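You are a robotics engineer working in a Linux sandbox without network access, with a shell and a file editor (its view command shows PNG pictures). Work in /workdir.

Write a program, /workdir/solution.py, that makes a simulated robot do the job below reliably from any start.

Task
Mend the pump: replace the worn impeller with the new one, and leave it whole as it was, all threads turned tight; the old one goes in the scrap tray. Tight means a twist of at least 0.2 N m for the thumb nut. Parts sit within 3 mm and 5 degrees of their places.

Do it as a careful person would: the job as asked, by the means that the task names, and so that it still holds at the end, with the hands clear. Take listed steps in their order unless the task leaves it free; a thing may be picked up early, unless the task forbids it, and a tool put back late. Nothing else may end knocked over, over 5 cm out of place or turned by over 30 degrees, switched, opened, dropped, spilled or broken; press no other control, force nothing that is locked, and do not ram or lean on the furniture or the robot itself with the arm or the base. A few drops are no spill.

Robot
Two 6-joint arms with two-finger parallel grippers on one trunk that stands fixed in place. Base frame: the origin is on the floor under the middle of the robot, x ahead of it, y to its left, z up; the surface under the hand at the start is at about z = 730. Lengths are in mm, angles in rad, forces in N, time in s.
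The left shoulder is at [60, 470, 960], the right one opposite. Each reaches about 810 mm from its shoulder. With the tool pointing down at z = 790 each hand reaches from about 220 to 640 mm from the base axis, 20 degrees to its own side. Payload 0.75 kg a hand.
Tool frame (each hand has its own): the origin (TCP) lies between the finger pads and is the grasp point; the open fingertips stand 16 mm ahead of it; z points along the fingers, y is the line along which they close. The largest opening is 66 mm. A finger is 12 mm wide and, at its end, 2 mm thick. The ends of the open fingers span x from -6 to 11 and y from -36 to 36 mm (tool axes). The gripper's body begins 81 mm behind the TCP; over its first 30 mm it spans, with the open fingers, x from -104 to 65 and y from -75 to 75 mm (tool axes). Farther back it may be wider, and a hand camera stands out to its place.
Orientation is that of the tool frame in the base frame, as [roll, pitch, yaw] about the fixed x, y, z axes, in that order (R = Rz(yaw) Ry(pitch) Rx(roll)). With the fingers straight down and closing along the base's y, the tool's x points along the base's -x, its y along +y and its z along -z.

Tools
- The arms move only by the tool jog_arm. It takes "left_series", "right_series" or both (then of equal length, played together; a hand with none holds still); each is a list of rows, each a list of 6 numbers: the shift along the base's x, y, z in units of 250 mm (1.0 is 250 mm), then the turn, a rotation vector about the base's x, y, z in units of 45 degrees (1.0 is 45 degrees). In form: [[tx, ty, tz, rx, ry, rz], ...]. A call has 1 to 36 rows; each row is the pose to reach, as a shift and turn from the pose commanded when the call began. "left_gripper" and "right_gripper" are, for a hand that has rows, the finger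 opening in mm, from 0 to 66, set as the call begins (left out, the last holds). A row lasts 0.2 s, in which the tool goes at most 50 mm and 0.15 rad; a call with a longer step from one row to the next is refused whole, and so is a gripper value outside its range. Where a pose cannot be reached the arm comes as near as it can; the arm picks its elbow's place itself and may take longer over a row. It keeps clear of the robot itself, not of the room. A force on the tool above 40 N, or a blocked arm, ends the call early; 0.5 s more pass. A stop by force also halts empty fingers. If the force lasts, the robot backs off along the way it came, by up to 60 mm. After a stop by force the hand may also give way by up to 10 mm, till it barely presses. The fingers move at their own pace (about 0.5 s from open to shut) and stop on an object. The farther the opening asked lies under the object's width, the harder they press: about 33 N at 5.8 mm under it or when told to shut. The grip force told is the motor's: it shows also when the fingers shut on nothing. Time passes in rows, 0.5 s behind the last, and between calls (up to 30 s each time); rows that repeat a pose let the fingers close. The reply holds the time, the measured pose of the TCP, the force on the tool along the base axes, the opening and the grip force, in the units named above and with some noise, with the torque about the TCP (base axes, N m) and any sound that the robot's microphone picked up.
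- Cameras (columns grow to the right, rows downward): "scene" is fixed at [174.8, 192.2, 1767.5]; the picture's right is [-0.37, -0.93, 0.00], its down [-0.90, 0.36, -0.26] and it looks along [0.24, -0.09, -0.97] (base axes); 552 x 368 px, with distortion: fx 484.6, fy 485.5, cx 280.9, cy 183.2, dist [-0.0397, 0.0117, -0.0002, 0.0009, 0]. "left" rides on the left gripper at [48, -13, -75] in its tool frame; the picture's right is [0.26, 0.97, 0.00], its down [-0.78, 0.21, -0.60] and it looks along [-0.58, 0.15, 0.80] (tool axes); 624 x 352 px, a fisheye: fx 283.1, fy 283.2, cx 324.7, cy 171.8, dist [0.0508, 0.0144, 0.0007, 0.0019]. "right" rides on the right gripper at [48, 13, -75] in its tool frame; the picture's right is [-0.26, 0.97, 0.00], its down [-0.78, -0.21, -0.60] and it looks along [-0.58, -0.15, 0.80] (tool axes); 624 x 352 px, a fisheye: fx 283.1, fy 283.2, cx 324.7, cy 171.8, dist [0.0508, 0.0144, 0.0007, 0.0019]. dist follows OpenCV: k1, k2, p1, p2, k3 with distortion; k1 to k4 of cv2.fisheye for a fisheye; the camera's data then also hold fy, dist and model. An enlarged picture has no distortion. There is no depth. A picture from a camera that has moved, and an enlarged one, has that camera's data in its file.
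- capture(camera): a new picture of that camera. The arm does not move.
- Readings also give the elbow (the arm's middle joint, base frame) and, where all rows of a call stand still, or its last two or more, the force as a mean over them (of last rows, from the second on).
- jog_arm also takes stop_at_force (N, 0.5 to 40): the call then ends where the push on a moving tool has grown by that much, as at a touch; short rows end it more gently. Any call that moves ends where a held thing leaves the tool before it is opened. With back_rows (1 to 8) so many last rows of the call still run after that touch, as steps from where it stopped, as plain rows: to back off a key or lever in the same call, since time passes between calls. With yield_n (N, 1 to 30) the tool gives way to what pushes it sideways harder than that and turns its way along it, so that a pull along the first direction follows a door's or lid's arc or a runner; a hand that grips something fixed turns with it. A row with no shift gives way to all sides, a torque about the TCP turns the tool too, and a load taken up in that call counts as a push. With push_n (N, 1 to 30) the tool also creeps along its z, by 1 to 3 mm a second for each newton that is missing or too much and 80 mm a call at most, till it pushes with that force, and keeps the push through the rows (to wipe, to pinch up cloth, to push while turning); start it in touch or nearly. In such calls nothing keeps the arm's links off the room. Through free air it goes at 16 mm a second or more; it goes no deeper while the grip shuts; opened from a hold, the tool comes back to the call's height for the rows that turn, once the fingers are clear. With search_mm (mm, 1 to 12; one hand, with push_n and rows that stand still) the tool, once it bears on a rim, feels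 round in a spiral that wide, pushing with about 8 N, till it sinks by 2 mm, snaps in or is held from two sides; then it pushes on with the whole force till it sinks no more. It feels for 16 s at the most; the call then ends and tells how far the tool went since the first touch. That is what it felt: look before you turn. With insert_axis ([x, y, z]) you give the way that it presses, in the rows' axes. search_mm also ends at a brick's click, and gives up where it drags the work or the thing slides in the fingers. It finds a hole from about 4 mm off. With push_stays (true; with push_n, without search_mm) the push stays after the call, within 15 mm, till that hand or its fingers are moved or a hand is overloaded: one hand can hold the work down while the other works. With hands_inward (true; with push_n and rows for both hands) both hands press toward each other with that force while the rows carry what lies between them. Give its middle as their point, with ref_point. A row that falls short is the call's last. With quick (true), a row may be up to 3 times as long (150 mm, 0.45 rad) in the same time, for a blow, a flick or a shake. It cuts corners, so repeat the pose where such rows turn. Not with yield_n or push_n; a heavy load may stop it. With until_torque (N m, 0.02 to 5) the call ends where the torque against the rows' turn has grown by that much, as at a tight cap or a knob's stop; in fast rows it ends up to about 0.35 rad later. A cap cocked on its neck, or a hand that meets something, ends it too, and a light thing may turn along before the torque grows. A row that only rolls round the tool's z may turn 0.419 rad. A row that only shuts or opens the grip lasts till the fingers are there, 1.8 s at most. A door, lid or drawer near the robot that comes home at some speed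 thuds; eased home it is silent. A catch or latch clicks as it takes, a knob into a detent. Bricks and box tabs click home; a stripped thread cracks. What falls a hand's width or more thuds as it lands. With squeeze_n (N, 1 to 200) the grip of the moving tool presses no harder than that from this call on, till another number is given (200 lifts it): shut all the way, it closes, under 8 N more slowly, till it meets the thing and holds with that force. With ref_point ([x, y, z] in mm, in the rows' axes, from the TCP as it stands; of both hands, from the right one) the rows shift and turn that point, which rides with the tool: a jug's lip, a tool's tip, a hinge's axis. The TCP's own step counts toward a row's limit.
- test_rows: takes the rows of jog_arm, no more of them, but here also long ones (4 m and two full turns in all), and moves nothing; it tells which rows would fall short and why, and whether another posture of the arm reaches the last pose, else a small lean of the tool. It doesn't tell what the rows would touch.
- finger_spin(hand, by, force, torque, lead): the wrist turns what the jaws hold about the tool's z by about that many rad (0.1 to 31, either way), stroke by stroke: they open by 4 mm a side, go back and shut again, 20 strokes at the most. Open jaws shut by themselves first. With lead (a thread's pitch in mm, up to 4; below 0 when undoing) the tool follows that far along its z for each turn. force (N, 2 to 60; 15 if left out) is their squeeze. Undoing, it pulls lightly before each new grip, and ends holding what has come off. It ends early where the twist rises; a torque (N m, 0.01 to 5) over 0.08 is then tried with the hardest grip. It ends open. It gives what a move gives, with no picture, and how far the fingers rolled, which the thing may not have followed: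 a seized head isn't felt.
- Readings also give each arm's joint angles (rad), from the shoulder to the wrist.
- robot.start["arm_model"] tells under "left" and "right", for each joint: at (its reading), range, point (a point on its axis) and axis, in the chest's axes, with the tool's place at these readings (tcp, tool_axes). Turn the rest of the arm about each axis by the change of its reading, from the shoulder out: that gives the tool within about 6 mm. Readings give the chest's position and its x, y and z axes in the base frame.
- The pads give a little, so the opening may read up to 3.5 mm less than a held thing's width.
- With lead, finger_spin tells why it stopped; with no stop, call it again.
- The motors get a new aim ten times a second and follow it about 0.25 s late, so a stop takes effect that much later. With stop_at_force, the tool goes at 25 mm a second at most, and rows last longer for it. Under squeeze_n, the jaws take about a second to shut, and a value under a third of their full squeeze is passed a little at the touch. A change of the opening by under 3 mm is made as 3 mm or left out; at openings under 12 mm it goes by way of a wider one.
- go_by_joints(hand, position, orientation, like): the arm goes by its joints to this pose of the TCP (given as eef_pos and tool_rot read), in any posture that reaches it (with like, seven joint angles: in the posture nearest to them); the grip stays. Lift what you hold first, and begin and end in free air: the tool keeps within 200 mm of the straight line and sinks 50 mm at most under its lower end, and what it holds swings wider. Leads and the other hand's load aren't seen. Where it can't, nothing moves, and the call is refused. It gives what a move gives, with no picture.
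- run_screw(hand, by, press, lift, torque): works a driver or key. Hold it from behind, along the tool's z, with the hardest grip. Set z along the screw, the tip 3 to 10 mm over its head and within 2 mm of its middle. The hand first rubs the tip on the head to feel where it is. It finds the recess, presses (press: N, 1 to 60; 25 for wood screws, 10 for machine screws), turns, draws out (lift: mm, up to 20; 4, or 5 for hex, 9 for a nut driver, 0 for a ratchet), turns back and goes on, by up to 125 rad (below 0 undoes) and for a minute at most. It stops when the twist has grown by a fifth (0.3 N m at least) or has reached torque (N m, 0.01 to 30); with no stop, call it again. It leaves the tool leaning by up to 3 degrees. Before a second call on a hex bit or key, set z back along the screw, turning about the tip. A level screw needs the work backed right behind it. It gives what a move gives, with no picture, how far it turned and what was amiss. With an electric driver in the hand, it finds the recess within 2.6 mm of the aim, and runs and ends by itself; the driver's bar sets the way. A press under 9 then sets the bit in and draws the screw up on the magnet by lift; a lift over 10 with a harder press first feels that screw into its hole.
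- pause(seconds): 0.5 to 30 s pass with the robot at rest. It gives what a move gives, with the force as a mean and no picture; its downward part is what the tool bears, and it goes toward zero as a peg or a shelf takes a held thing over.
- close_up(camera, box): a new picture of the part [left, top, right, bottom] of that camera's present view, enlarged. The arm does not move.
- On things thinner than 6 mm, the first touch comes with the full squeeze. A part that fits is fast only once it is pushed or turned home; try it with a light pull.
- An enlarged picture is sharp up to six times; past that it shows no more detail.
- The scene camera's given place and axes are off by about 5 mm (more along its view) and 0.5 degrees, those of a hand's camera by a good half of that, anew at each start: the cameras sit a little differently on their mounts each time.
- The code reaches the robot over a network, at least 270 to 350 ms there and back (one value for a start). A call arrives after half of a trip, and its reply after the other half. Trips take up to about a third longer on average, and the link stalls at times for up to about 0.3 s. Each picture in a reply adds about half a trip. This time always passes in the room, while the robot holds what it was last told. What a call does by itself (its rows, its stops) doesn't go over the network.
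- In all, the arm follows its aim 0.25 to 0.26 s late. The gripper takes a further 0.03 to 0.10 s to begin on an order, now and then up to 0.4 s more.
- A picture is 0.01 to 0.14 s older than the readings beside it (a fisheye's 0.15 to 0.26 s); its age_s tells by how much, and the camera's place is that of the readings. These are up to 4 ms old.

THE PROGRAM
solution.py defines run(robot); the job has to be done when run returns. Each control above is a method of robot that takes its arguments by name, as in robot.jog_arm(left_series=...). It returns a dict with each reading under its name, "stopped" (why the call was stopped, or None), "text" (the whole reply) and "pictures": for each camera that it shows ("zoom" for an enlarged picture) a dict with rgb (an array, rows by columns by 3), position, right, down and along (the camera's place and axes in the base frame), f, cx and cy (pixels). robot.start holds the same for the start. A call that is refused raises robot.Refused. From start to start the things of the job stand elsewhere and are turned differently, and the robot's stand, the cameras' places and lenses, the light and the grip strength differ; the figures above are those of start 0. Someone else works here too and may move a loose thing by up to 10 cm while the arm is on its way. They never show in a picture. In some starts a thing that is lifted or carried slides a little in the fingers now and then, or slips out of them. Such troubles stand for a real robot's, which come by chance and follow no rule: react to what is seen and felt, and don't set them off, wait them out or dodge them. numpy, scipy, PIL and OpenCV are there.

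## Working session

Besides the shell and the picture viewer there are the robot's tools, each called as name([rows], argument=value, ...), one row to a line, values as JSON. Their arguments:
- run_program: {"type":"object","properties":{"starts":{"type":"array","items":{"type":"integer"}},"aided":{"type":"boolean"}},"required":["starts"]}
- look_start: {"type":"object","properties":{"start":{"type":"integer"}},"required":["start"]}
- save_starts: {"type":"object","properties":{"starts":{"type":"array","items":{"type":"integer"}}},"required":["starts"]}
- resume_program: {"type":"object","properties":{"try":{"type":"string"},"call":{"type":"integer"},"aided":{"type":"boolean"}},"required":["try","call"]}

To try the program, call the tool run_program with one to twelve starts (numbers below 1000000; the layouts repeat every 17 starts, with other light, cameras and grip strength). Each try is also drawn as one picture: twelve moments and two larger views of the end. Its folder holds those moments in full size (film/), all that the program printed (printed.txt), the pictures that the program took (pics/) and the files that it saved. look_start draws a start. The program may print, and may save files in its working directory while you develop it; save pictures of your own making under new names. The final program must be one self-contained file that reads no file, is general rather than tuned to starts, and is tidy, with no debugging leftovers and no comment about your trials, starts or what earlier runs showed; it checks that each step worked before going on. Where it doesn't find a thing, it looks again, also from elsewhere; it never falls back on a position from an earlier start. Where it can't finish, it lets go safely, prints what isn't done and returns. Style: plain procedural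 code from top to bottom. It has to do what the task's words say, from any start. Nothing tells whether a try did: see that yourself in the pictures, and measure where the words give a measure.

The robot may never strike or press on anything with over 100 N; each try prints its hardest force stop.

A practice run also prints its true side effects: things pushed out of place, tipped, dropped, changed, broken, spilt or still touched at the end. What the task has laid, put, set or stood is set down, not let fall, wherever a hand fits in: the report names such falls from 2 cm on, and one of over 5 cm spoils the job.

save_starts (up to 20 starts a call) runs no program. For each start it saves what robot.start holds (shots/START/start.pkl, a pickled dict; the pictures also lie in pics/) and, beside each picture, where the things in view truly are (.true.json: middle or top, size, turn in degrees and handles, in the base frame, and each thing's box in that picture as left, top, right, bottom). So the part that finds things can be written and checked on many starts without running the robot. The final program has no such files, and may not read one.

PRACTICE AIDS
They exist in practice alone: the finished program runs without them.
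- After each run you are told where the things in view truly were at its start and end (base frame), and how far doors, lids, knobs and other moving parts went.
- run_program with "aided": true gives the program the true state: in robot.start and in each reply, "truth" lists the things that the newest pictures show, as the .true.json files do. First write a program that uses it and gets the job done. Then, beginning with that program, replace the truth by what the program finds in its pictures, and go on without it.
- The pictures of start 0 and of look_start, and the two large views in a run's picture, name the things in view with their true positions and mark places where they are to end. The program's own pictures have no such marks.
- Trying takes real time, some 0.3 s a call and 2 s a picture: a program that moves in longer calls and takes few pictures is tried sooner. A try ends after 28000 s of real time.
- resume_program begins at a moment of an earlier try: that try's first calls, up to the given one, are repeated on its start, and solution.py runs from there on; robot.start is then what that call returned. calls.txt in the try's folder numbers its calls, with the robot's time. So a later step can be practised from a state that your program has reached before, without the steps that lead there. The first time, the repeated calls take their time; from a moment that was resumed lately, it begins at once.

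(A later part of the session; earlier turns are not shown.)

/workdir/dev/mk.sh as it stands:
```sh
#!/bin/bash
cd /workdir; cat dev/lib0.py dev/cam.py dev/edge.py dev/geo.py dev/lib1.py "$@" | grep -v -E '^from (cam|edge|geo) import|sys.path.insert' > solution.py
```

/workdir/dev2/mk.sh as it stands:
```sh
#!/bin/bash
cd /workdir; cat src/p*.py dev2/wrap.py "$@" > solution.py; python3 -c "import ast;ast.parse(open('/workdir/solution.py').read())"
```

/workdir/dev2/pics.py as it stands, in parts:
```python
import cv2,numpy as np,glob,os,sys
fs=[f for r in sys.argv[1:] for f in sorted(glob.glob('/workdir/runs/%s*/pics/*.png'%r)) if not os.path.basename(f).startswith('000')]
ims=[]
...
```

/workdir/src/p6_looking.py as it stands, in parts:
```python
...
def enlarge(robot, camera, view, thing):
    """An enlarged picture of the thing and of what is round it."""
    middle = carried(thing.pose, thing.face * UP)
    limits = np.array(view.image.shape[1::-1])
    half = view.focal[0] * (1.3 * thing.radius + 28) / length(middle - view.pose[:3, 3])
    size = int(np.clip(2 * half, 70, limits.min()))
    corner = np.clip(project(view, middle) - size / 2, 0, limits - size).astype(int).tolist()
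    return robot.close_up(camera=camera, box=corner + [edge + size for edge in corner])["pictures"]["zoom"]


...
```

run_program(starts=[3025,3026,3027,3028,3029,3030,3031,3032,3033,3034,3035,3036])

```text
start 3025: the program ran to its end; ended at 1337 s after 640 calls; force stops 0; side effects: none; picture: runs/068_start3025/film.png
truly, at the start (base frame, mm): new impeller middle [523.0, -236.0, 753.0], turned 24.0 degrees; pump cover middle [429.0, 80.0, 852.0], turned -90.0 degrees; inlet strainer middle [429.0, 80.0, 863.0], turned -90.0 degrees; thumb nut middle [429.0, 146.0, 858.0], turned -90.0 degrees; thumb nut middle [429.0, 14.0, 858.0], turned -90.0 degrees; scrap tray top [339.0, -190.0, 746.0], turned -90.0 degrees; coolant pump middle [436.0, 80.0, 802.0], turned -90.0 degrees; pump board middle [409.0, 80.0, 742.0], turned -90.0 degrees; scrap tray middle [339.0, -190.0, 754.0], turned -90.0 degrees
truly, at the end (base frame, mm): pump cover middle [430.0, 80.0, 852.0], turned -90.0 degrees; inlet strainer middle [431.0, 79.0, 863.0], turned -90.0 degrees; thumb nut middle [430.0, 145.0, 858.0], turned 84.0 degrees; thumb nut middle [430.0, 13.0, 858.0], turned 148.0 degrees; worn impeller middle [340.0, -188.0, 757.0], turned -101.0 degrees; scrap tray top [339.0, -190.0, 746.0], turned -90.0 degrees
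The pump is mended.

start 3026: the program ran to its end; ended at 1078 s after 497 calls; force stops 0; side effects: none; picture: runs/068_start3026/film.png
truly, at the start (base frame, mm): new impeller middle [466.0, 67.0, 753.0], turned -152.0 degrees; pump cover middle [429.0, 230.0, 852.0], turned -90.0 degrees; inlet strainer middle [429.0, 230.0, 863.0], turned -90.0 degrees; thumb nut middle [429.0, 296.0, 858.0], turned -90.0 degrees; thumb nut middle [429.0, 164.0, 858.0], turned -90.0 degrees; scrap tray top [339.0, -40.0, 746.0], turned -90.0 degrees; scrap tray middle [339.0, -40.0, 754.0], turned -90.0 degrees; coolant pump middle [436.0, 230.0, 802.0], turned -90.0 degrees; pump board middle [409.0, 230.0, 742.0], turned -90.0 degrees
truly, at the end (base frame, mm): pump cover middle [431.0, 228.0, 852.0], turned -90.0 degrees; inlet strainer middle [431.0, 228.0, 863.0], turned -90.0 degrees; thumb nut middle [431.0, 295.0, 858.0], turned 134.0 degrees; thumb nut middle [430.0, 163.0, 858.0], turned 130.0 degrees; worn impeller middle [340.0, -42.0, 757.0], turned -126.0 degrees; scrap tray top [339.0, -40.0, 746.0], turned -90.0 degrees; coolant pump middle [437.0, 229.0, 802.0], turned -90.0 degrees
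Trouble: the strainer slipped out of the fingers.
The pump is mended.

start 3027: the program ran to its end; ended at 1246 s after 561 calls; force stops 0; side effects: none; picture: runs/068_start3027/film.png
truly, at the start (base frame, mm): new impeller middle [470.0, -142.0, 753.0], turned 120.0 degrees; pump cover middle [429.0, 130.0, 852.0], turned -90.0 degrees; inlet strainer middle [429.0, 130.0, 863.0], turned -90.0 degrees; thumb nut middle [429.0, 196.0, 858.0], turned -90.0 degrees; thumb nut middle [429.0, 64.0, 858.0], turned -90.0 degrees; scrap tray top [339.0, -140.0, 746.0], turned -90.0 degrees; scrap tray middle [339.0, -140.0, 754.0], turned -90.0 degrees; coolant pump middle [436.0, 130.0, 802.0], turned -90.0 degrees; pump board middle [409.0, 130.0, 742.0], turned -90.0 degrees
truly, at the end (base frame, mm): pump cover middle [431.0, 128.0, 852.0], turned -90.0 degrees; inlet strainer middle [431.0, 128.0, 863.0], turned -90.0 degrees; thumb nut middle [430.0, 195.0, 858.0], turned 76.0 degrees; thumb nut middle [430.0, 63.0, 858.0], turned 102.0 degrees; worn impeller middle [341.0, -139.0, 757.0], turned -106.0 degrees; scrap tray top [339.0, -139.0, 746.0], turned -90.0 degrees
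The pump is mended.

start 3028: the program ran to its end; ended at 1746 s after 820 calls; force stops 0; side effects: none; picture: runs/068_start3028/film.png
truly, at the start (base frame, mm): new impeller middle [617.0, -195.0, 753.0], turned 136.0 degrees; pump cover middle [529.0, 130.0, 852.0], turned -90.0 degrees; inlet strainer middle [529.0, 130.0, 863.0], turned -90.0 degrees; thumb nut middle [529.0, 196.0, 858.0], turned -90.0 degrees; thumb nut middle [529.0, 64.0, 858.0], turned -90.0 degrees; scrap tray top [439.0, -140.0, 746.0], turned -90.0 degrees; scrap tray middle [439.0, -140.0, 754.0], turned -90.0 degrees; coolant pump middle [536.0, 130.0, 802.0], turned -90.0 degrees; pump board middle [509.0, 130.0, 742.0], turned -90.0 degrees
truly, at the end (base frame, mm): pump cover middle [529.0, 132.0, 852.0], turned -90.0 degrees; inlet strainer middle [530.0, 131.0, 863.0], turned -90.0 degrees; thumb nut middle [529.0, 197.0, 858.0], turned 127.0 degrees; thumb nut middle [528.0, 65.0, 858.0], turned 138.0 degrees; worn impeller middle [442.0, -140.0, 757.0], turned -122.0 degrees; scrap tray top [439.0, -140.0, 746.0], turned -90.0 degrees
Trouble: the left arm fell short: stopped in row 7 (left hand): the arm was blocked (hand on something outside); the commanded pose is now the measured one.
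Trouble: the cover is not where it was.
The pump is mended.

start 3029: the program ran to its end; ended at 1256 s after 561 calls; force stops 0; side effects: none; picture: runs/068_start3029/film.png
truly, at the start (base frame, mm): new impeller middle [624.0, -146.0, 752.0], turned -8.0 degrees; pump cover middle [479.0, 130.0, 852.0], turned -90.0 degrees; inlet strainer middle [479.0, 130.0, 863.0], turned -90.0 degrees; thumb nut middle [479.0, 196.0, 858.0], turned -90.0 degrees; thumb nut middle [479.0, 64.0, 858.0], turned -90.0 degrees; scrap tray top [480.0, -37.0, 746.0], turned 93.0 degrees; coolant pump middle [486.0, 130.0, 802.0], turned -90.0 degrees; pump board middle [459.0, 130.0, 742.0], turned -90.0 degrees; scrap tray middle [480.0, -37.0, 754.0], turned 93.0 degrees; leaflet middle [741.0, 136.0, 863.0], turned -88.0 degrees
truly, at the end (base frame, mm): pump cover middle [480.0, 129.0, 852.0], turned -90.0 degrees; inlet strainer middle [481.0, 129.0, 863.0], turned -90.0 degrees; thumb nut middle [480.0, 195.0, 858.0], turned 140.0 degrees; thumb nut middle [480.0, 63.0, 858.0], turned 96.0 degrees; worn impeller middle [481.0, -37.0, 757.0], turned -141.0 degrees; scrap tray top [480.0, -37.0, 746.0], turned 93.0 degrees
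The pump is mended.

start 3030: the program ran to its end; ended at 1182 s after 558 calls; force stops 0; side effects: none; picture: runs/068_start3030/film.png
truly, at the start (base frame, mm): new impeller middle [446.0, -21.0, 753.0], turned -179.0 degrees; pump cover middle [429.0, 130.0, 852.0], turned -90.0 degrees; inlet strainer middle [429.0, 130.0, 863.0], turned -90.0 degrees; thumb nut middle [429.0, 196.0, 858.0], turned -90.0 degrees; thumb nut middle [429.0, 64.0, 858.0], turned -90.0 degrees; scrap tray top [339.0, -140.0, 746.0], turned -90.0 degrees; coolant pump middle [436.0, 130.0, 802.0], turned -90.0 degrees; pump board middle [409.0, 130.0, 742.0], turned -90.0 degrees; scrap tray middle [339.0, -140.0, 754.0], turned -90.0 degrees
truly, at the end (base frame, mm): pump cover middle [430.0, 129.0, 852.0], turned -91.0 degrees; inlet strainer middle [430.0, 128.0, 863.0], turned -90.0 degrees; thumb nut middle [430.0, 195.0, 858.0], turned 133.0 degrees; thumb nut middle [430.0, 63.0, 858.0], turned 89.0 degrees; worn impeller middle [340.0, -139.0, 757.0], turned -154.0 degrees; scrap tray top [339.0, -140.0, 746.0], turned -90.0 degrees
Trouble: the new impeller slipped out of the fingers.
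The pump is mended.

start 3031: the program ran to its end; ended at 1173 s after 523 calls; force stops 0; side effects: none; picture: runs/068_start3031/film.png
truly, at the start (base frame, mm): new impeller middle [538.0, -184.0, 753.0], turned 43.0 degrees; pump cover middle [429.0, 130.0, 852.0], turned -90.0 degrees; inlet strainer middle [429.0, 130.0, 863.0], turned -90.0 degrees; thumb nut middle [429.0, 196.0, 858.0], turned -90.0 degrees; thumb nut middle [429.0, 64.0, 858.0], turned -90.0 degrees; scrap tray top [339.0, -140.0, 746.0], turned -90.0 degrees; coolant pump middle [436.0, 130.0, 802.0], turned -90.0 degrees; scrap tray middle [339.0, -140.0, 754.0], turned -90.0 degrees; pump board middle [409.0, 130.0, 742.0], turned -90.0 degrees; leaflet middle [713.0, 110.0, 863.0], turned -86.0 degrees
truly, at the end (base frame, mm): pump cover middle [429.0, 131.0, 852.0], turned -90.0 degrees; inlet strainer middle [429.0, 131.0, 863.0], turned -90.0 degrees; thumb nut middle [430.0, 197.0, 858.0], turned 88.0 degrees; thumb nut middle [430.0, 65.0, 858.0], turned 36.0 degrees; worn impeller middle [340.0, -140.0, 757.0], turned -154.0 degrees; scrap tray top [339.0, -140.0, 746.0], turned -90.0 degrees
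The pump is mended.

start 3032: the program ran to its end; ended at 1202 s after 552 calls; force stops 0; side effects: none; picture: runs/068_start3032/film.png
truly, at the start (base frame, mm): new impeller middle [474.0, -146.0, 753.0], turned 95.0 degrees; pump cover middle [429.0, 130.0, 852.0], turned -90.0 degrees; inlet strainer middle [429.0, 130.0, 863.0], turned -90.0 degrees; thumb nut middle [429.0, 196.0, 858.0], turned -90.0 degrees; thumb nut middle [429.0, 64.0, 858.0], turned -90.0 degrees; scrap tray top [339.0, -140.0, 746.0], turned -90.0 degrees; coolant pump middle [436.0, 130.0, 802.0], turned -90.0 degrees; scrap tray middle [339.0, -140.0, 754.0], turned -90.0 degrees; pump board middle [409.0, 130.0, 742.0], turned -90.0 degrees; leaflet middle [707.0, 215.0, 863.0], turned -87.0 degrees
truly, at the end (base frame, mm): pump cover middle [431.0, 128.0, 852.0], turned -90.0 degrees; inlet strainer middle [431.0, 128.0, 863.0], turned -90.0 degrees; thumb nut middle [431.0, 195.0, 858.0], turned 154.0 degrees; thumb nut middle [430.0, 63.0, 858.0], turned 92.0 degrees; worn impeller middle [340.0, -139.0, 757.0], turned -106.0 degrees; scrap tray top [339.0, -140.0, 746.0], turned -90.0 degrees
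The pump is mended.

start 3033: the program ran to its end; ended at 1410 s after 677 calls; force stops 0; side effects: none; picture: runs/068_start3033/film.png
truly, at the start (base frame, mm): new impeller middle [442.0, -59.0, 753.0], turned -92.0 degrees; pump cover middle [479.0, 80.0, 852.0], turned -90.0 degrees; inlet strainer middle [479.0, 80.0, 863.0], turned -90.0 degrees; thumb nut middle [479.0, 146.0, 858.0], turned -90.0 degrees; thumb nut middle [479.0, 14.0, 858.0], turned -90.0 degrees; scrap tray top [389.0, -190.0, 746.0], turned -90.0 degrees; coolant pump middle [486.0, 80.0, 802.0], turned -90.0 degrees; pump board middle [459.0, 80.0, 742.0], turned -90.0 degrees; scrap tray middle [389.0, -190.0, 754.0], turned -90.0 degrees
truly, at the end (base frame, mm): pump cover middle [478.0, 81.0, 852.0], turned -91.0 degrees; inlet strainer middle [479.0, 80.0, 863.0], turned -91.0 degrees; thumb nut middle [480.0, 146.0, 858.0], turned 139.0 degrees; thumb nut middle [478.0, 14.0, 858.0], turned 170.0 degrees; worn impeller middle [388.0, -188.0, 757.0], turned -120.0 degrees; scrap tray top [389.0, -190.0, 746.0], turned -90.0 degrees
The pump is mended.

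start 3034: the program ran to its end; ended at 1549 s after 578 calls; force stops 0; side effects: pump nut on the floor; picture: runs/068_start3034/film.png
truly, at the start (base frame, mm): new impeller middle [505.0, -166.0, 753.0], turned -71.0 degrees; pump cover middle [429.0, 130.0, 852.0], turned -90.0 degrees; inlet strainer middle [429.0, 130.0, 863.0], turned -90.0 degrees; thumb nut middle [429.0, 196.0, 858.0], turned -90.0 degrees; thumb nut middle [429.0, 64.0, 858.0], turned -90.0 degrees; scrap tray top [339.0, -140.0, 746.0], turned -90.0 degrees; scrap tray middle [339.0, -140.0, 754.0], turned -90.0 degrees; coolant pump middle [436.0, 130.0, 802.0], turned -90.0 degrees; pump board middle [409.0, 130.0, 742.0], turned -90.0 degrees; leaflet middle [698.0, 162.0, 863.0], turned -94.0 degrees
truly, at the end (base frame, mm): new impeller middle [505.0, -166.0, 753.0], turned -71.0 degrees; pump cover middle [429.0, 130.0, 852.0], turned -90.0 degrees; inlet strainer middle [429.0, 130.0, 863.0], turned -90.0 degrees; thumb nut middle [429.0, 196.0, 858.0], turned -90.0 degrees; scrap tray top [339.0, -140.0, 746.0], turned -90.0 degrees
Trouble: the right thumb nut slipped out of the fingers.
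Trouble: the right thumb nut is not where it was.
Trouble: the right thumb nut is not to be found.
Trouble: the right thumb nut is not to be found.
Trouble: the right thumb nut is not to be found.
Trouble: the right thumb nut is not to be found.
Trouble: the right thumb nut is not to be found.
Trouble: the right thumb nut is not to be found.
Not done: take off the right thumb nut; take off the left thumb nut; take off the strainer; take off the cover; pull off the hub cap; lay the worn impeller in the scrap tray; fit the new impeller; press on the hub cap; fit the cover; fit the strainer; tighten the right thumb nut; tighten the left thumb nut.

start 3035: the program ran to its end; ended at 1227 s after 528 calls; force stops 0; side effects: none; picture: runs/068_start3035/film.png
truly, at the start (base frame, mm): new impeller middle [478.0, -239.0, 753.0], turned -119.0 degrees; pump cover middle [379.0, 80.0, 852.0], turned -90.0 degrees; inlet strainer middle [379.0, 80.0, 863.0], turned -90.0 degrees; thumb nut middle [379.0, 146.0, 858.0], turned -90.0 degrees; thumb nut middle [379.0, 14.0, 858.0], turned -90.0 degrees; scrap tray top [457.0, -76.0, 746.0], turned -179.0 degrees; coolant pump middle [386.0, 80.0, 802.0], turned -90.0 degrees; pump board middle [359.0, 80.0, 742.0], turned -90.0 degrees; scrap tray middle [457.0, -76.0, 754.0], turned -179.0 degrees; leaflet middle [670.0, 64.0, 863.0], turned -99.0 degrees
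truly, at the end (base frame, mm): pump cover middle [380.0, 81.0, 852.0], turned -91.0 degrees; inlet strainer middle [380.0, 81.0, 863.0], turned -90.0 degrees; thumb nut middle [380.0, 147.0, 858.0], turned 130.0 degrees; thumb nut middle [380.0, 15.0, 858.0], turned 86.0 degrees; worn impeller middle [458.0, -76.0, 757.0], turned -159.0 degrees; scrap tray top [457.0, -76.0, 746.0], turned -178.0 degrees
The pump is mended.

start 3036: the program ran to its end; ended at 1474 s after 683 calls; force stops 0; side effects: none; picture: runs/068_start3036/film.png
truly, at the start (base frame, mm): new impeller middle [553.0, -243.0, 753.0], turned 10.0 degrees; pump cover middle [479.0, 80.0, 852.0], turned -90.0 degrees; inlet strainer middle [479.0, 80.0, 863.0], turned -90.0 degrees; thumb nut middle [479.0, 146.0, 858.0], turned -90.0 degrees; thumb nut middle [479.0, 14.0, 858.0], turned -90.0 degrees; scrap tray top [389.0, -190.0, 746.0], turned -90.0 degrees; scrap tray middle [389.0, -190.0, 754.0], turned -90.0 degrees; coolant pump middle [486.0, 80.0, 802.0], turned -90.0 degrees; pump board middle [459.0, 80.0, 742.0], turned -90.0 degrees
truly, at the end (base frame, mm): pump cover middle [478.0, 79.0, 852.0], turned -90.0 degrees; inlet strainer middle [477.0, 80.0, 863.0], turned -90.0 degrees; thumb nut middle [478.0, 145.0, 858.0], turned 87.0 degrees; thumb nut middle [478.0, 13.0, 858.0], turned 157.0 degrees; worn impeller middle [392.0, -189.0, 757.0], turned -164.0 degrees; scrap tray top [389.0, -190.0, 746.0], turned -90.0 degrees
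The pump is mended.
```

```bash
cd /workdir; cat > dev2/cp.py <<'E'
import cv2,numpy as np,glob,os,sys
def pics(run,calls):
    run='runs/'+run
    L=[l.split() for l in open(run+'/calls.txt')]; L=[int(l[0]) for l in L if l[-1] in('capture','close_up')]
    F=sorted([f for f in glob.glob(run+'/pics/*.png') if not os.path.basename(f).startswith('000')],key=lambda f:int(os.path.basename(f).split('_')[0]))
    d=dict(zip(L,F)); out=[]
    for c in calls:
        im=cv2.imread(d[c]); s=min(520/im.shape[1],300/im.shape[0]); im=cv2.resize(im,None,fx=s,fy=s,interpolation=cv2.INTER_AREA)
        o=np.zeros((300,520,3),np.uint8); o[:im.shape[0],:im.shape[1]]=im
        cv2.putText(o,'%s %d'%(run[-4:],c),(5,20),0,.7,(0,255,255),2); out.append(o)
    return out
ims=[]
for a in sys.argv[1:]:
    r,c=a.split(':'); ims+=pics(r,[int(x) for x in c.split(',')])
while len(ims)%3: ims.append(0*ims[0])
cv2.imwrite('v.png',np.vstack([np.hstack(ims[i:i+3]) for i in range(0,len(ims),3)]))
E
awk '{print $1,$2,$4}' runs/068_start3034/calls.txt | sed -n 18,130p | tr '\n' ';'; echo; echo;  awk '{print $1,$2,$4}' runs/068_start3028/calls.txt | awk '$3!="jog_arm"' | tr '\n' ';' | cut -c1-3500
```

```text
18 43.2 jog_arm;19 43.5 capture;20 49.1 jog_arm;21 50.9 jog_arm;22 51.2 capture;23 53.9 jog_arm;24 56.2 jog_arm;25 57.7 jog_arm;26 59.2 jog_arm;27 60.6 jog_arm;28 62.1 jog_arm;29 63.2 go_by_joints;30 66.3 jog_arm;31 70.7 jog_arm;32 75.0 jog_arm;33 79.5 jog_arm;34 83.7 jog_arm;35 88.3 jog_arm;36 92.6 jog_arm;37 97.2 jog_arm;38 101.6 jog_arm;39 106.1 jog_arm;40 110.7 jog_arm;41 112.4 jog_arm;42 113.9 jog_arm;43 115.0 go_by_joints;44 119.5 jog_arm;45 122.9 jog_arm;46 125.3 jog_arm;47 127.6 jog_arm;48 130.1 jog_arm;49 132.7 jog_arm;50 135.0 jog_arm;51 137.4 jog_arm;52 139.8 jog_arm;53 142.1 jog_arm;54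 144.6 jog_arm;55 146.7 jog_arm;56 148.6 jog_arm;57 150.3 jog_arm;58 152.0 jog_arm;59 152.4 capture;60 155.1 jog_arm;61 157.2 jog_arm;62 158.6 jog_arm;63 160.1 jog_arm;64 161.6 jog_arm;65 163.1 jog_arm;66 164.7 jog_arm;67 167.2 jog_arm;68 168.9 jog_arm;69 172.9 jog_arm;70 174.1 go_by_joints;71 175.7 jog_arm;72 178.1 jog_arm;73 178.4 capture;74 178.9 close_up;75 182.7 close_up;76 184.3 close_up;77 186.2 close_up;78 187.8 close_up;79 189.6 close_up;80 191.3 close_up;81 192.9 close_up;82 194.9 close_up;83 196.6 close_up;84 198.7 close_up;85 204.4 jog_arm;86 204.8 capture;87 205.3 close_up;88 208.2 close_up;89 211.2 close_up;90 218.7 jog_arm;91 219.1 capture;92 219.6 close_up;93 223.5 close_up;94 225.2 close_up;95 227.1 close_up;96 228.7 capture;97 238.7 jog_arm;98 240.4 jog_arm;99 242.5 jog_arm;100 242.8 close_up;101 245.6 jog_arm;102 251.2 jog_arm;103 251.6 capture;104 252.2 close_up;105 256.9 close_up;106 257.9 close_up;107 262.5 jog_arm;108 262.9 capture;109 263.4 close_up;110 267.4 close_up;111 268.9 close_up;112 270.8 close_up;113 272.4 close_up;114 274.0 close_up;115 275.8 close_up;116 277.5 close_up;117 279.7 close_up;118 280.8 close_up;119 288.1 jog_arm;120 288.5 capture;121 289.0 close_up;122 294.0 close_up;123 301.5 jog_arm;124 301.8 capture;125 322.1 jog_arm;126 325.5 jog_arm;127 325.9 capture;128 346.5 jog_arm;129 350.0 jog_arm;130 352.6 jog_arm;

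1 0.9 go_by_joints;3 7.8 go_by_joints;5 13.2 capture;6 14.7 close_up;7 15.4 capture;8 17.0 close_up;9 17.7 capture;10 19.7 close_up;12 24.6 capture;14 30.2 capture;17 39.5 capture;19 45.1 capture;22 52.9 capture;29 64.5 go_by_joints;34 74.3 go_by_joints;64 143.9 go_by_joints;72 158.1 go_by_joints;90 196.5 go_by_joints;92 200.3 go_by_joints;97 209.8 capture;104 221.6 go_by_joints;115 244.7 go_by_joints;131 282.3 go_by_joints;139 297.9 go_by_joints;157 338.2 go_by_joints;168 362.3 go_by_joints;177 381.6 go_by_joints;183 393.4 capture;191 413.4 close_up;199 427.0 close_up;203 435.5 capture;210 447.0 go_by_joints;237 533.2 capture;249 554.8 close_up;257 568.4 close_up;260 575.3 capture;272 602.0 capture;281 618.5 capture;285 629.1 capture;297 653.5 capture;306 669.9 capture;310 680.7 capture;322 705.5 close_up;331 721.7 close_up;335 731.5 capture;346 754.5 capture;354 768.8 capture;358 783.0 capture;360 786.3 capture;362 790.9 capture;364 795.1 capture;367 803.6 capture;371 812.3 capture;380 833.6 capture;382 835.7 capture;390 849.2 capture;392 852.2 capture;395 858.3 capture;404 879.2 capture;412 892.9 capture;417 908.5 capture;421 916.9 capture;430 936.4 capture;431 937.0 capture;442 963.2 capture;443 963.9 capture;447 973.2 close_up;459 997.5 capture;460 998.1 close_up;472 1019.2 capture;473 1020.0 close_up;476 1025.6 capture;479 1033.3 capture;484 1043.5 capture;487 1052.8 capture;490 1060.2 capture;502 1084.0 capture;503 1084.6 capture;516 1113.9 capture;517 1114.6 capture;519 1117.9 capture;522 1127.6 capture;530 1146.9 capture;531 1147.7 capture;543 1174.1 capture;544 1174.8 capture;547 1184.5 close_up;559 1208.6 capture;560 1209.4 close_up;571 1229.0 capture;572 1229.7 close_up;574 1232.0 capture;579 1241.2 go_by_joints;588 1258.3 go_by_joints;593 1269.2 go_by_joints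;606 1296.7 go_by_joints;621 1328.2 go_by_joints;631 1347.7 go_by_joints;648 1384.0 go_by_joints;660 1406.6 go_by_joints;672 1432.4 go_by_joints;681 1448.7 go_by_joints;695 1481.3 go_by_joints;698 1486.0 go_by_joints;720 1513.7 go_by_joints;731 1529.5 capture;732 1530.2 close_up;736 1539.9 close_up;744 1555.3 capture;745 1556.0 close_up;760 1590.5 capture;761 1591.3 close_up;763 1593.4 capture;767 1600.6 go_by_joints;789 1673.7 go_by_joints;798 1715.1 go_by_joints;817 1739.1 capture;818 1739.8 close_up;
```

View /workdir/runs/068_start3034/film.png

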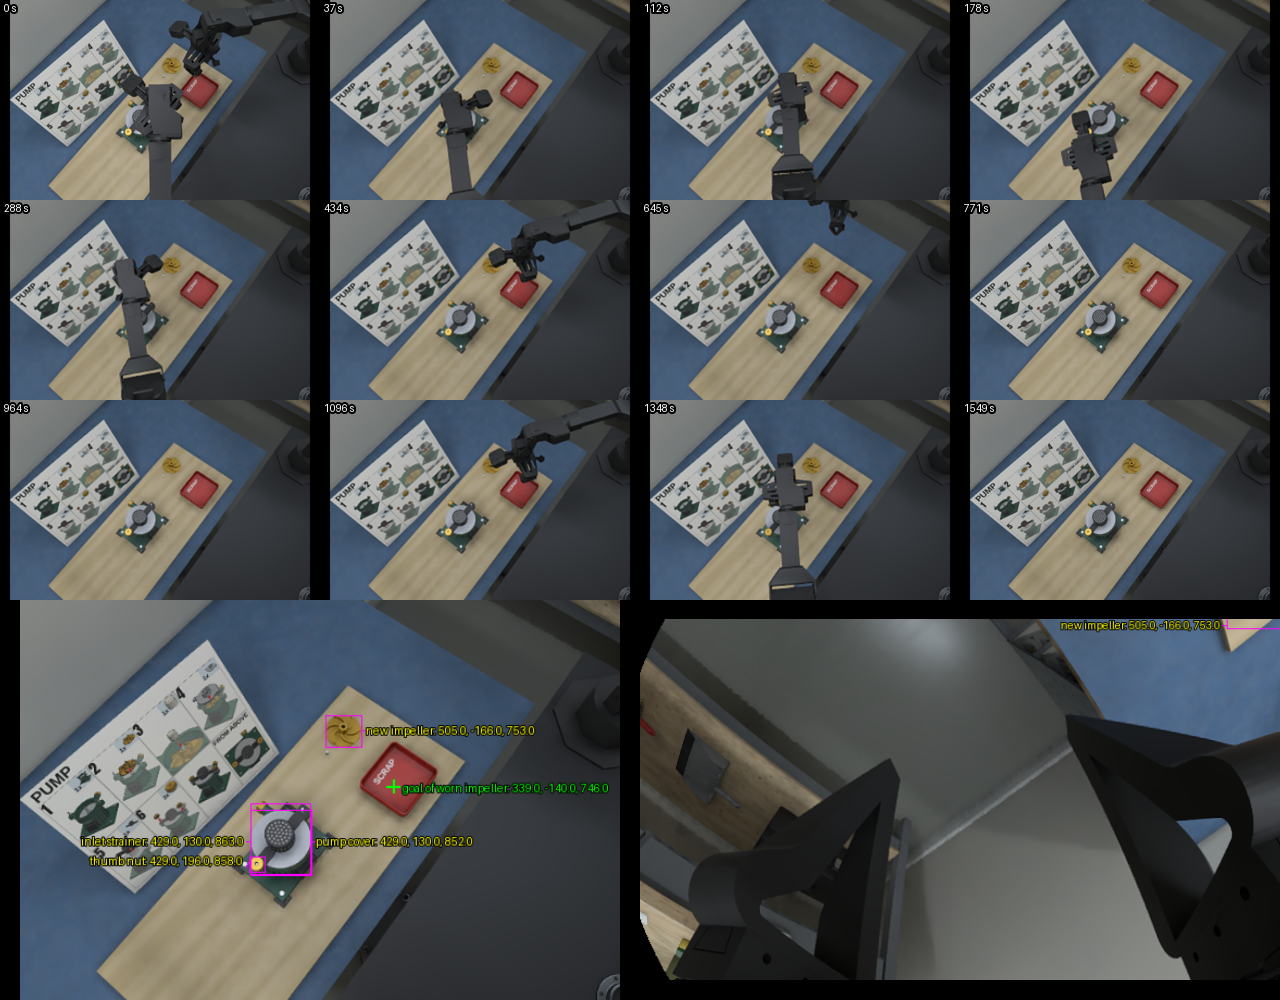

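```bash
cd /workdir; python3 dev2/cp.py 068_start3034:59,73,86,91,95,96,100,103,108 068_start3028:476,479,484,487,490,502
```

```text
(no output)
```

View /workdir/v.png

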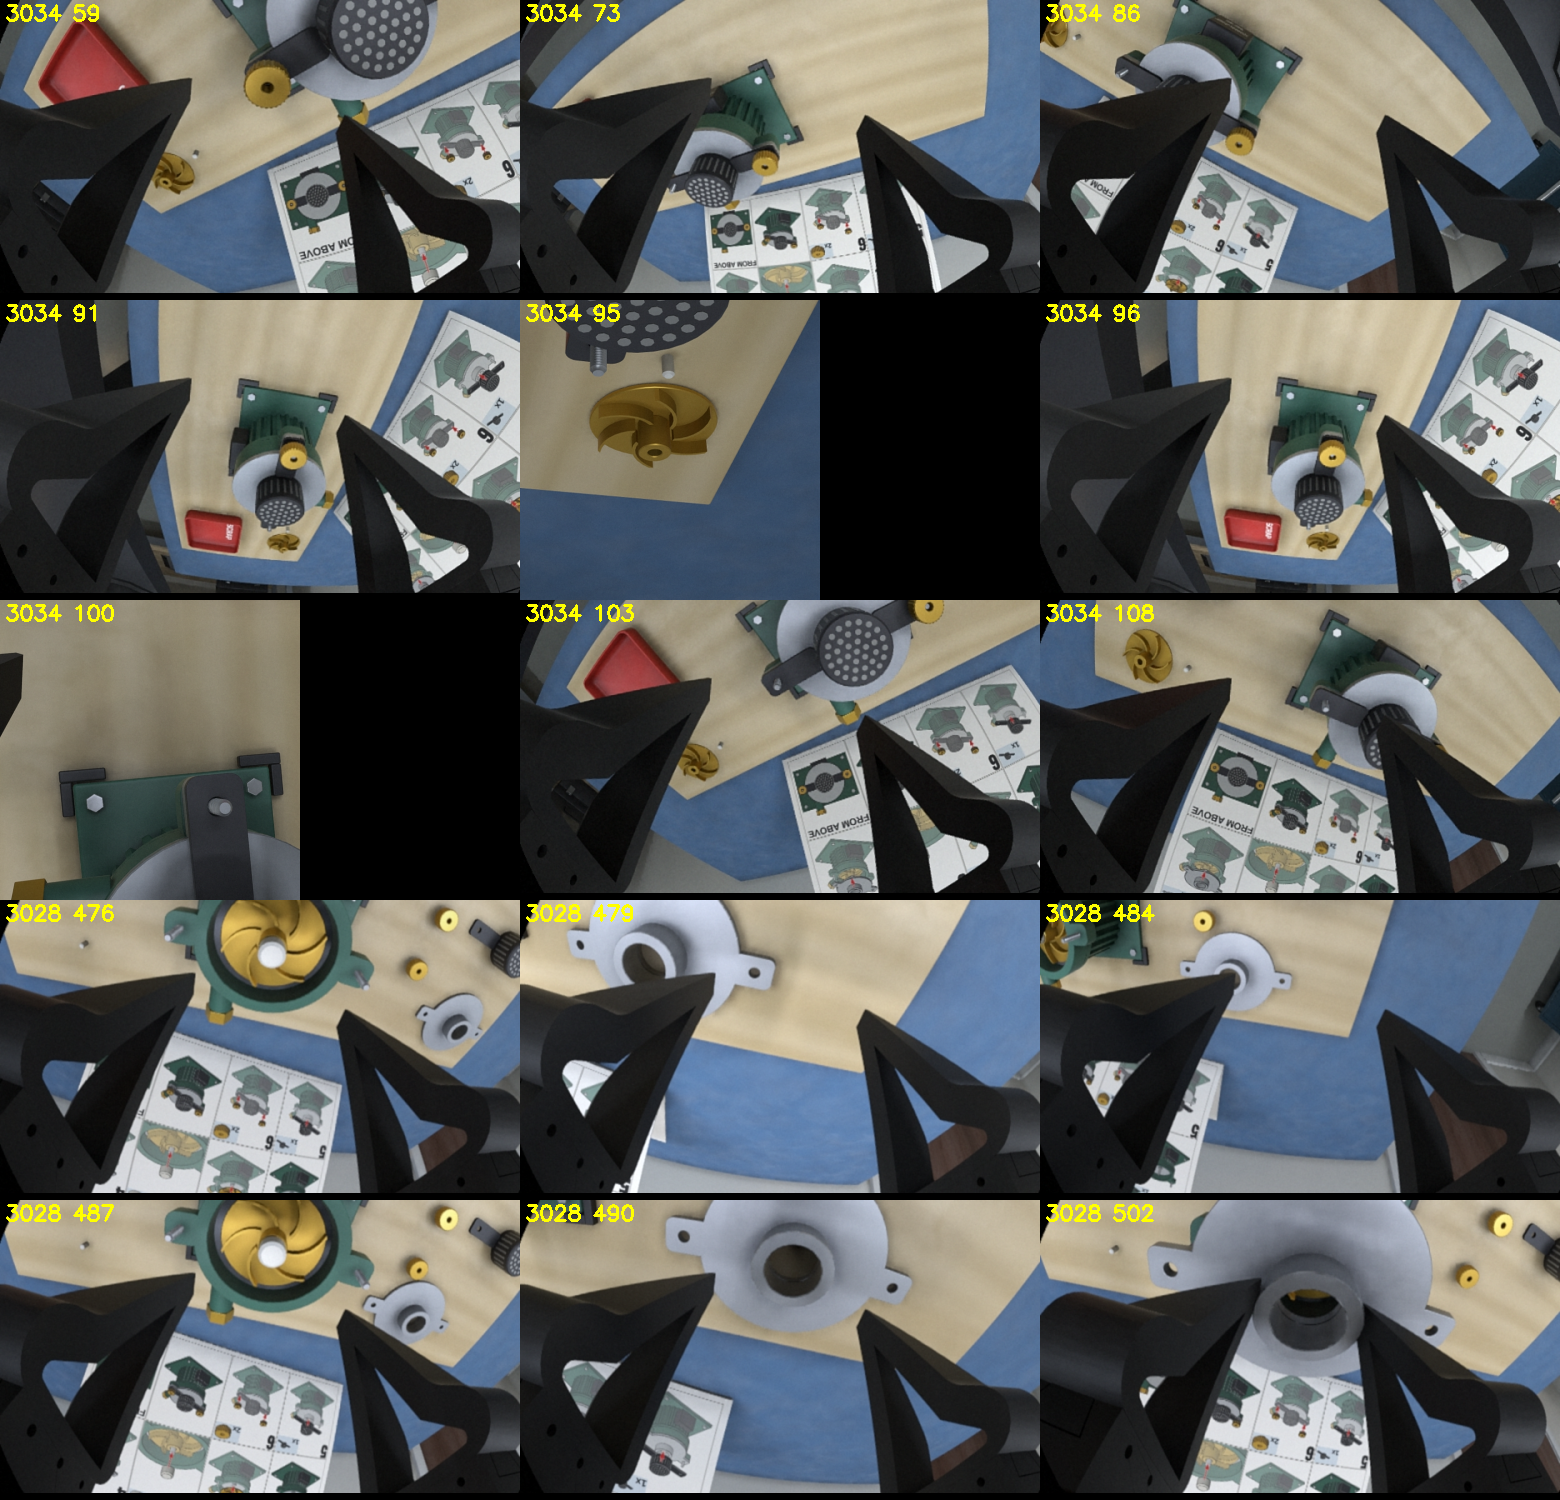

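```bash
cd /workdir; cat dev2/drop.py; cmp final_067.py solution.py && echo same; dev2/mk.sh dev2/drop.py
```

```text
# ---- drop injector
RNG = np.random.default_rng()
DROP = Record(at=None, rows=0, step=-1, p=0.85)
_play = play
def play(arm, aims, opening=None):
    if arm.held and DROP.step != DEV.step:
        DROP.step, DROP.rows = DEV.step, 0
        DROP.at = None if RNG.random() > (0.35 if arm.held.name in ('hub cap', 'strainer') else 0.8) else int(RNG.integers(3, 14) if RNG.random() < 0.2 else RNG.integers(10, 40))
    if arm.held and DROP.at is not None and is_small(arm.held) and DEV.step in (8, 11) and not getattr(arm.held, 'tumbled', 0):
        if tool_pose(arm)[2, 3] < 900: return _play(arm, aims, opening)
        part, DROP.at = arm.held, None; part.tumbled = 1
        here = tool_pose(arm)
        move(arm, turning_pose(arm, here[:3, 3], 0)); move(arm, turning_pose(arm, here[:3, 3] - 40 * UP, -RNG.uniform(1.1, 1.55)))
        say('DROP', part.name, 'row', 0, 'from', p6(inverse(DEV.bench.pump.pose) @ part.pose))
        arm.held = None; set_fingers(arm, 40); move(arm, here)
        arm.held = part; part.pose = tool_pose(arm) @ arm.grasp; arm.squeeze = 0
        raise RuntimeError("the %s slipped out of the fingers" % part.name)
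    if not arm.held or DROP.at is None or DROP.rows + len(aims) < DROP.at:
        DROP.rows += len(aims)
        return _play(arm, aims, opening)
    k, DROP.at = max(DROP.at - DROP.rows, 1), None
    _play(arm, aims[:k], opening)
    part = arm.held
    say('DROP', part.name, 'row', DROP.rows + k, 'from', p6(inverse(DEV.bench.pump.pose) @ part.pose))
    arm.held = None
    _play(arm, [aims[min(k + i, len(aims) - 1)] for i in (0, 1, 1)], arm.width + 5)
    if part.width < 60: send(arm, np.zeros((1, 6)), arm.aim, max(part.width + 3, arm.width))
    arm.held = part; part.pose = tool_pose(arm) @ arm.grasp
    arm.squeeze = 0
    raise RuntimeError("the %s slipped out of the fingers" % part.name)
_recover2 = recover
def recover(bench):
    if bench.arm.held and bench.arm.squeeze == 0: DEV.lost = bench.arm.held
    _recover2(bench)
    if getattr(DEV, 'lost', None):
        say('FOUND', DEV.lost.name, p6(DEV.lost.pose), 'tilt %.0f' % np.degrees(tilt_of(DEV.lost.pose)), tr(DEV.lost.name)); DEV.lost = None
run = dev_main(run)
same
```

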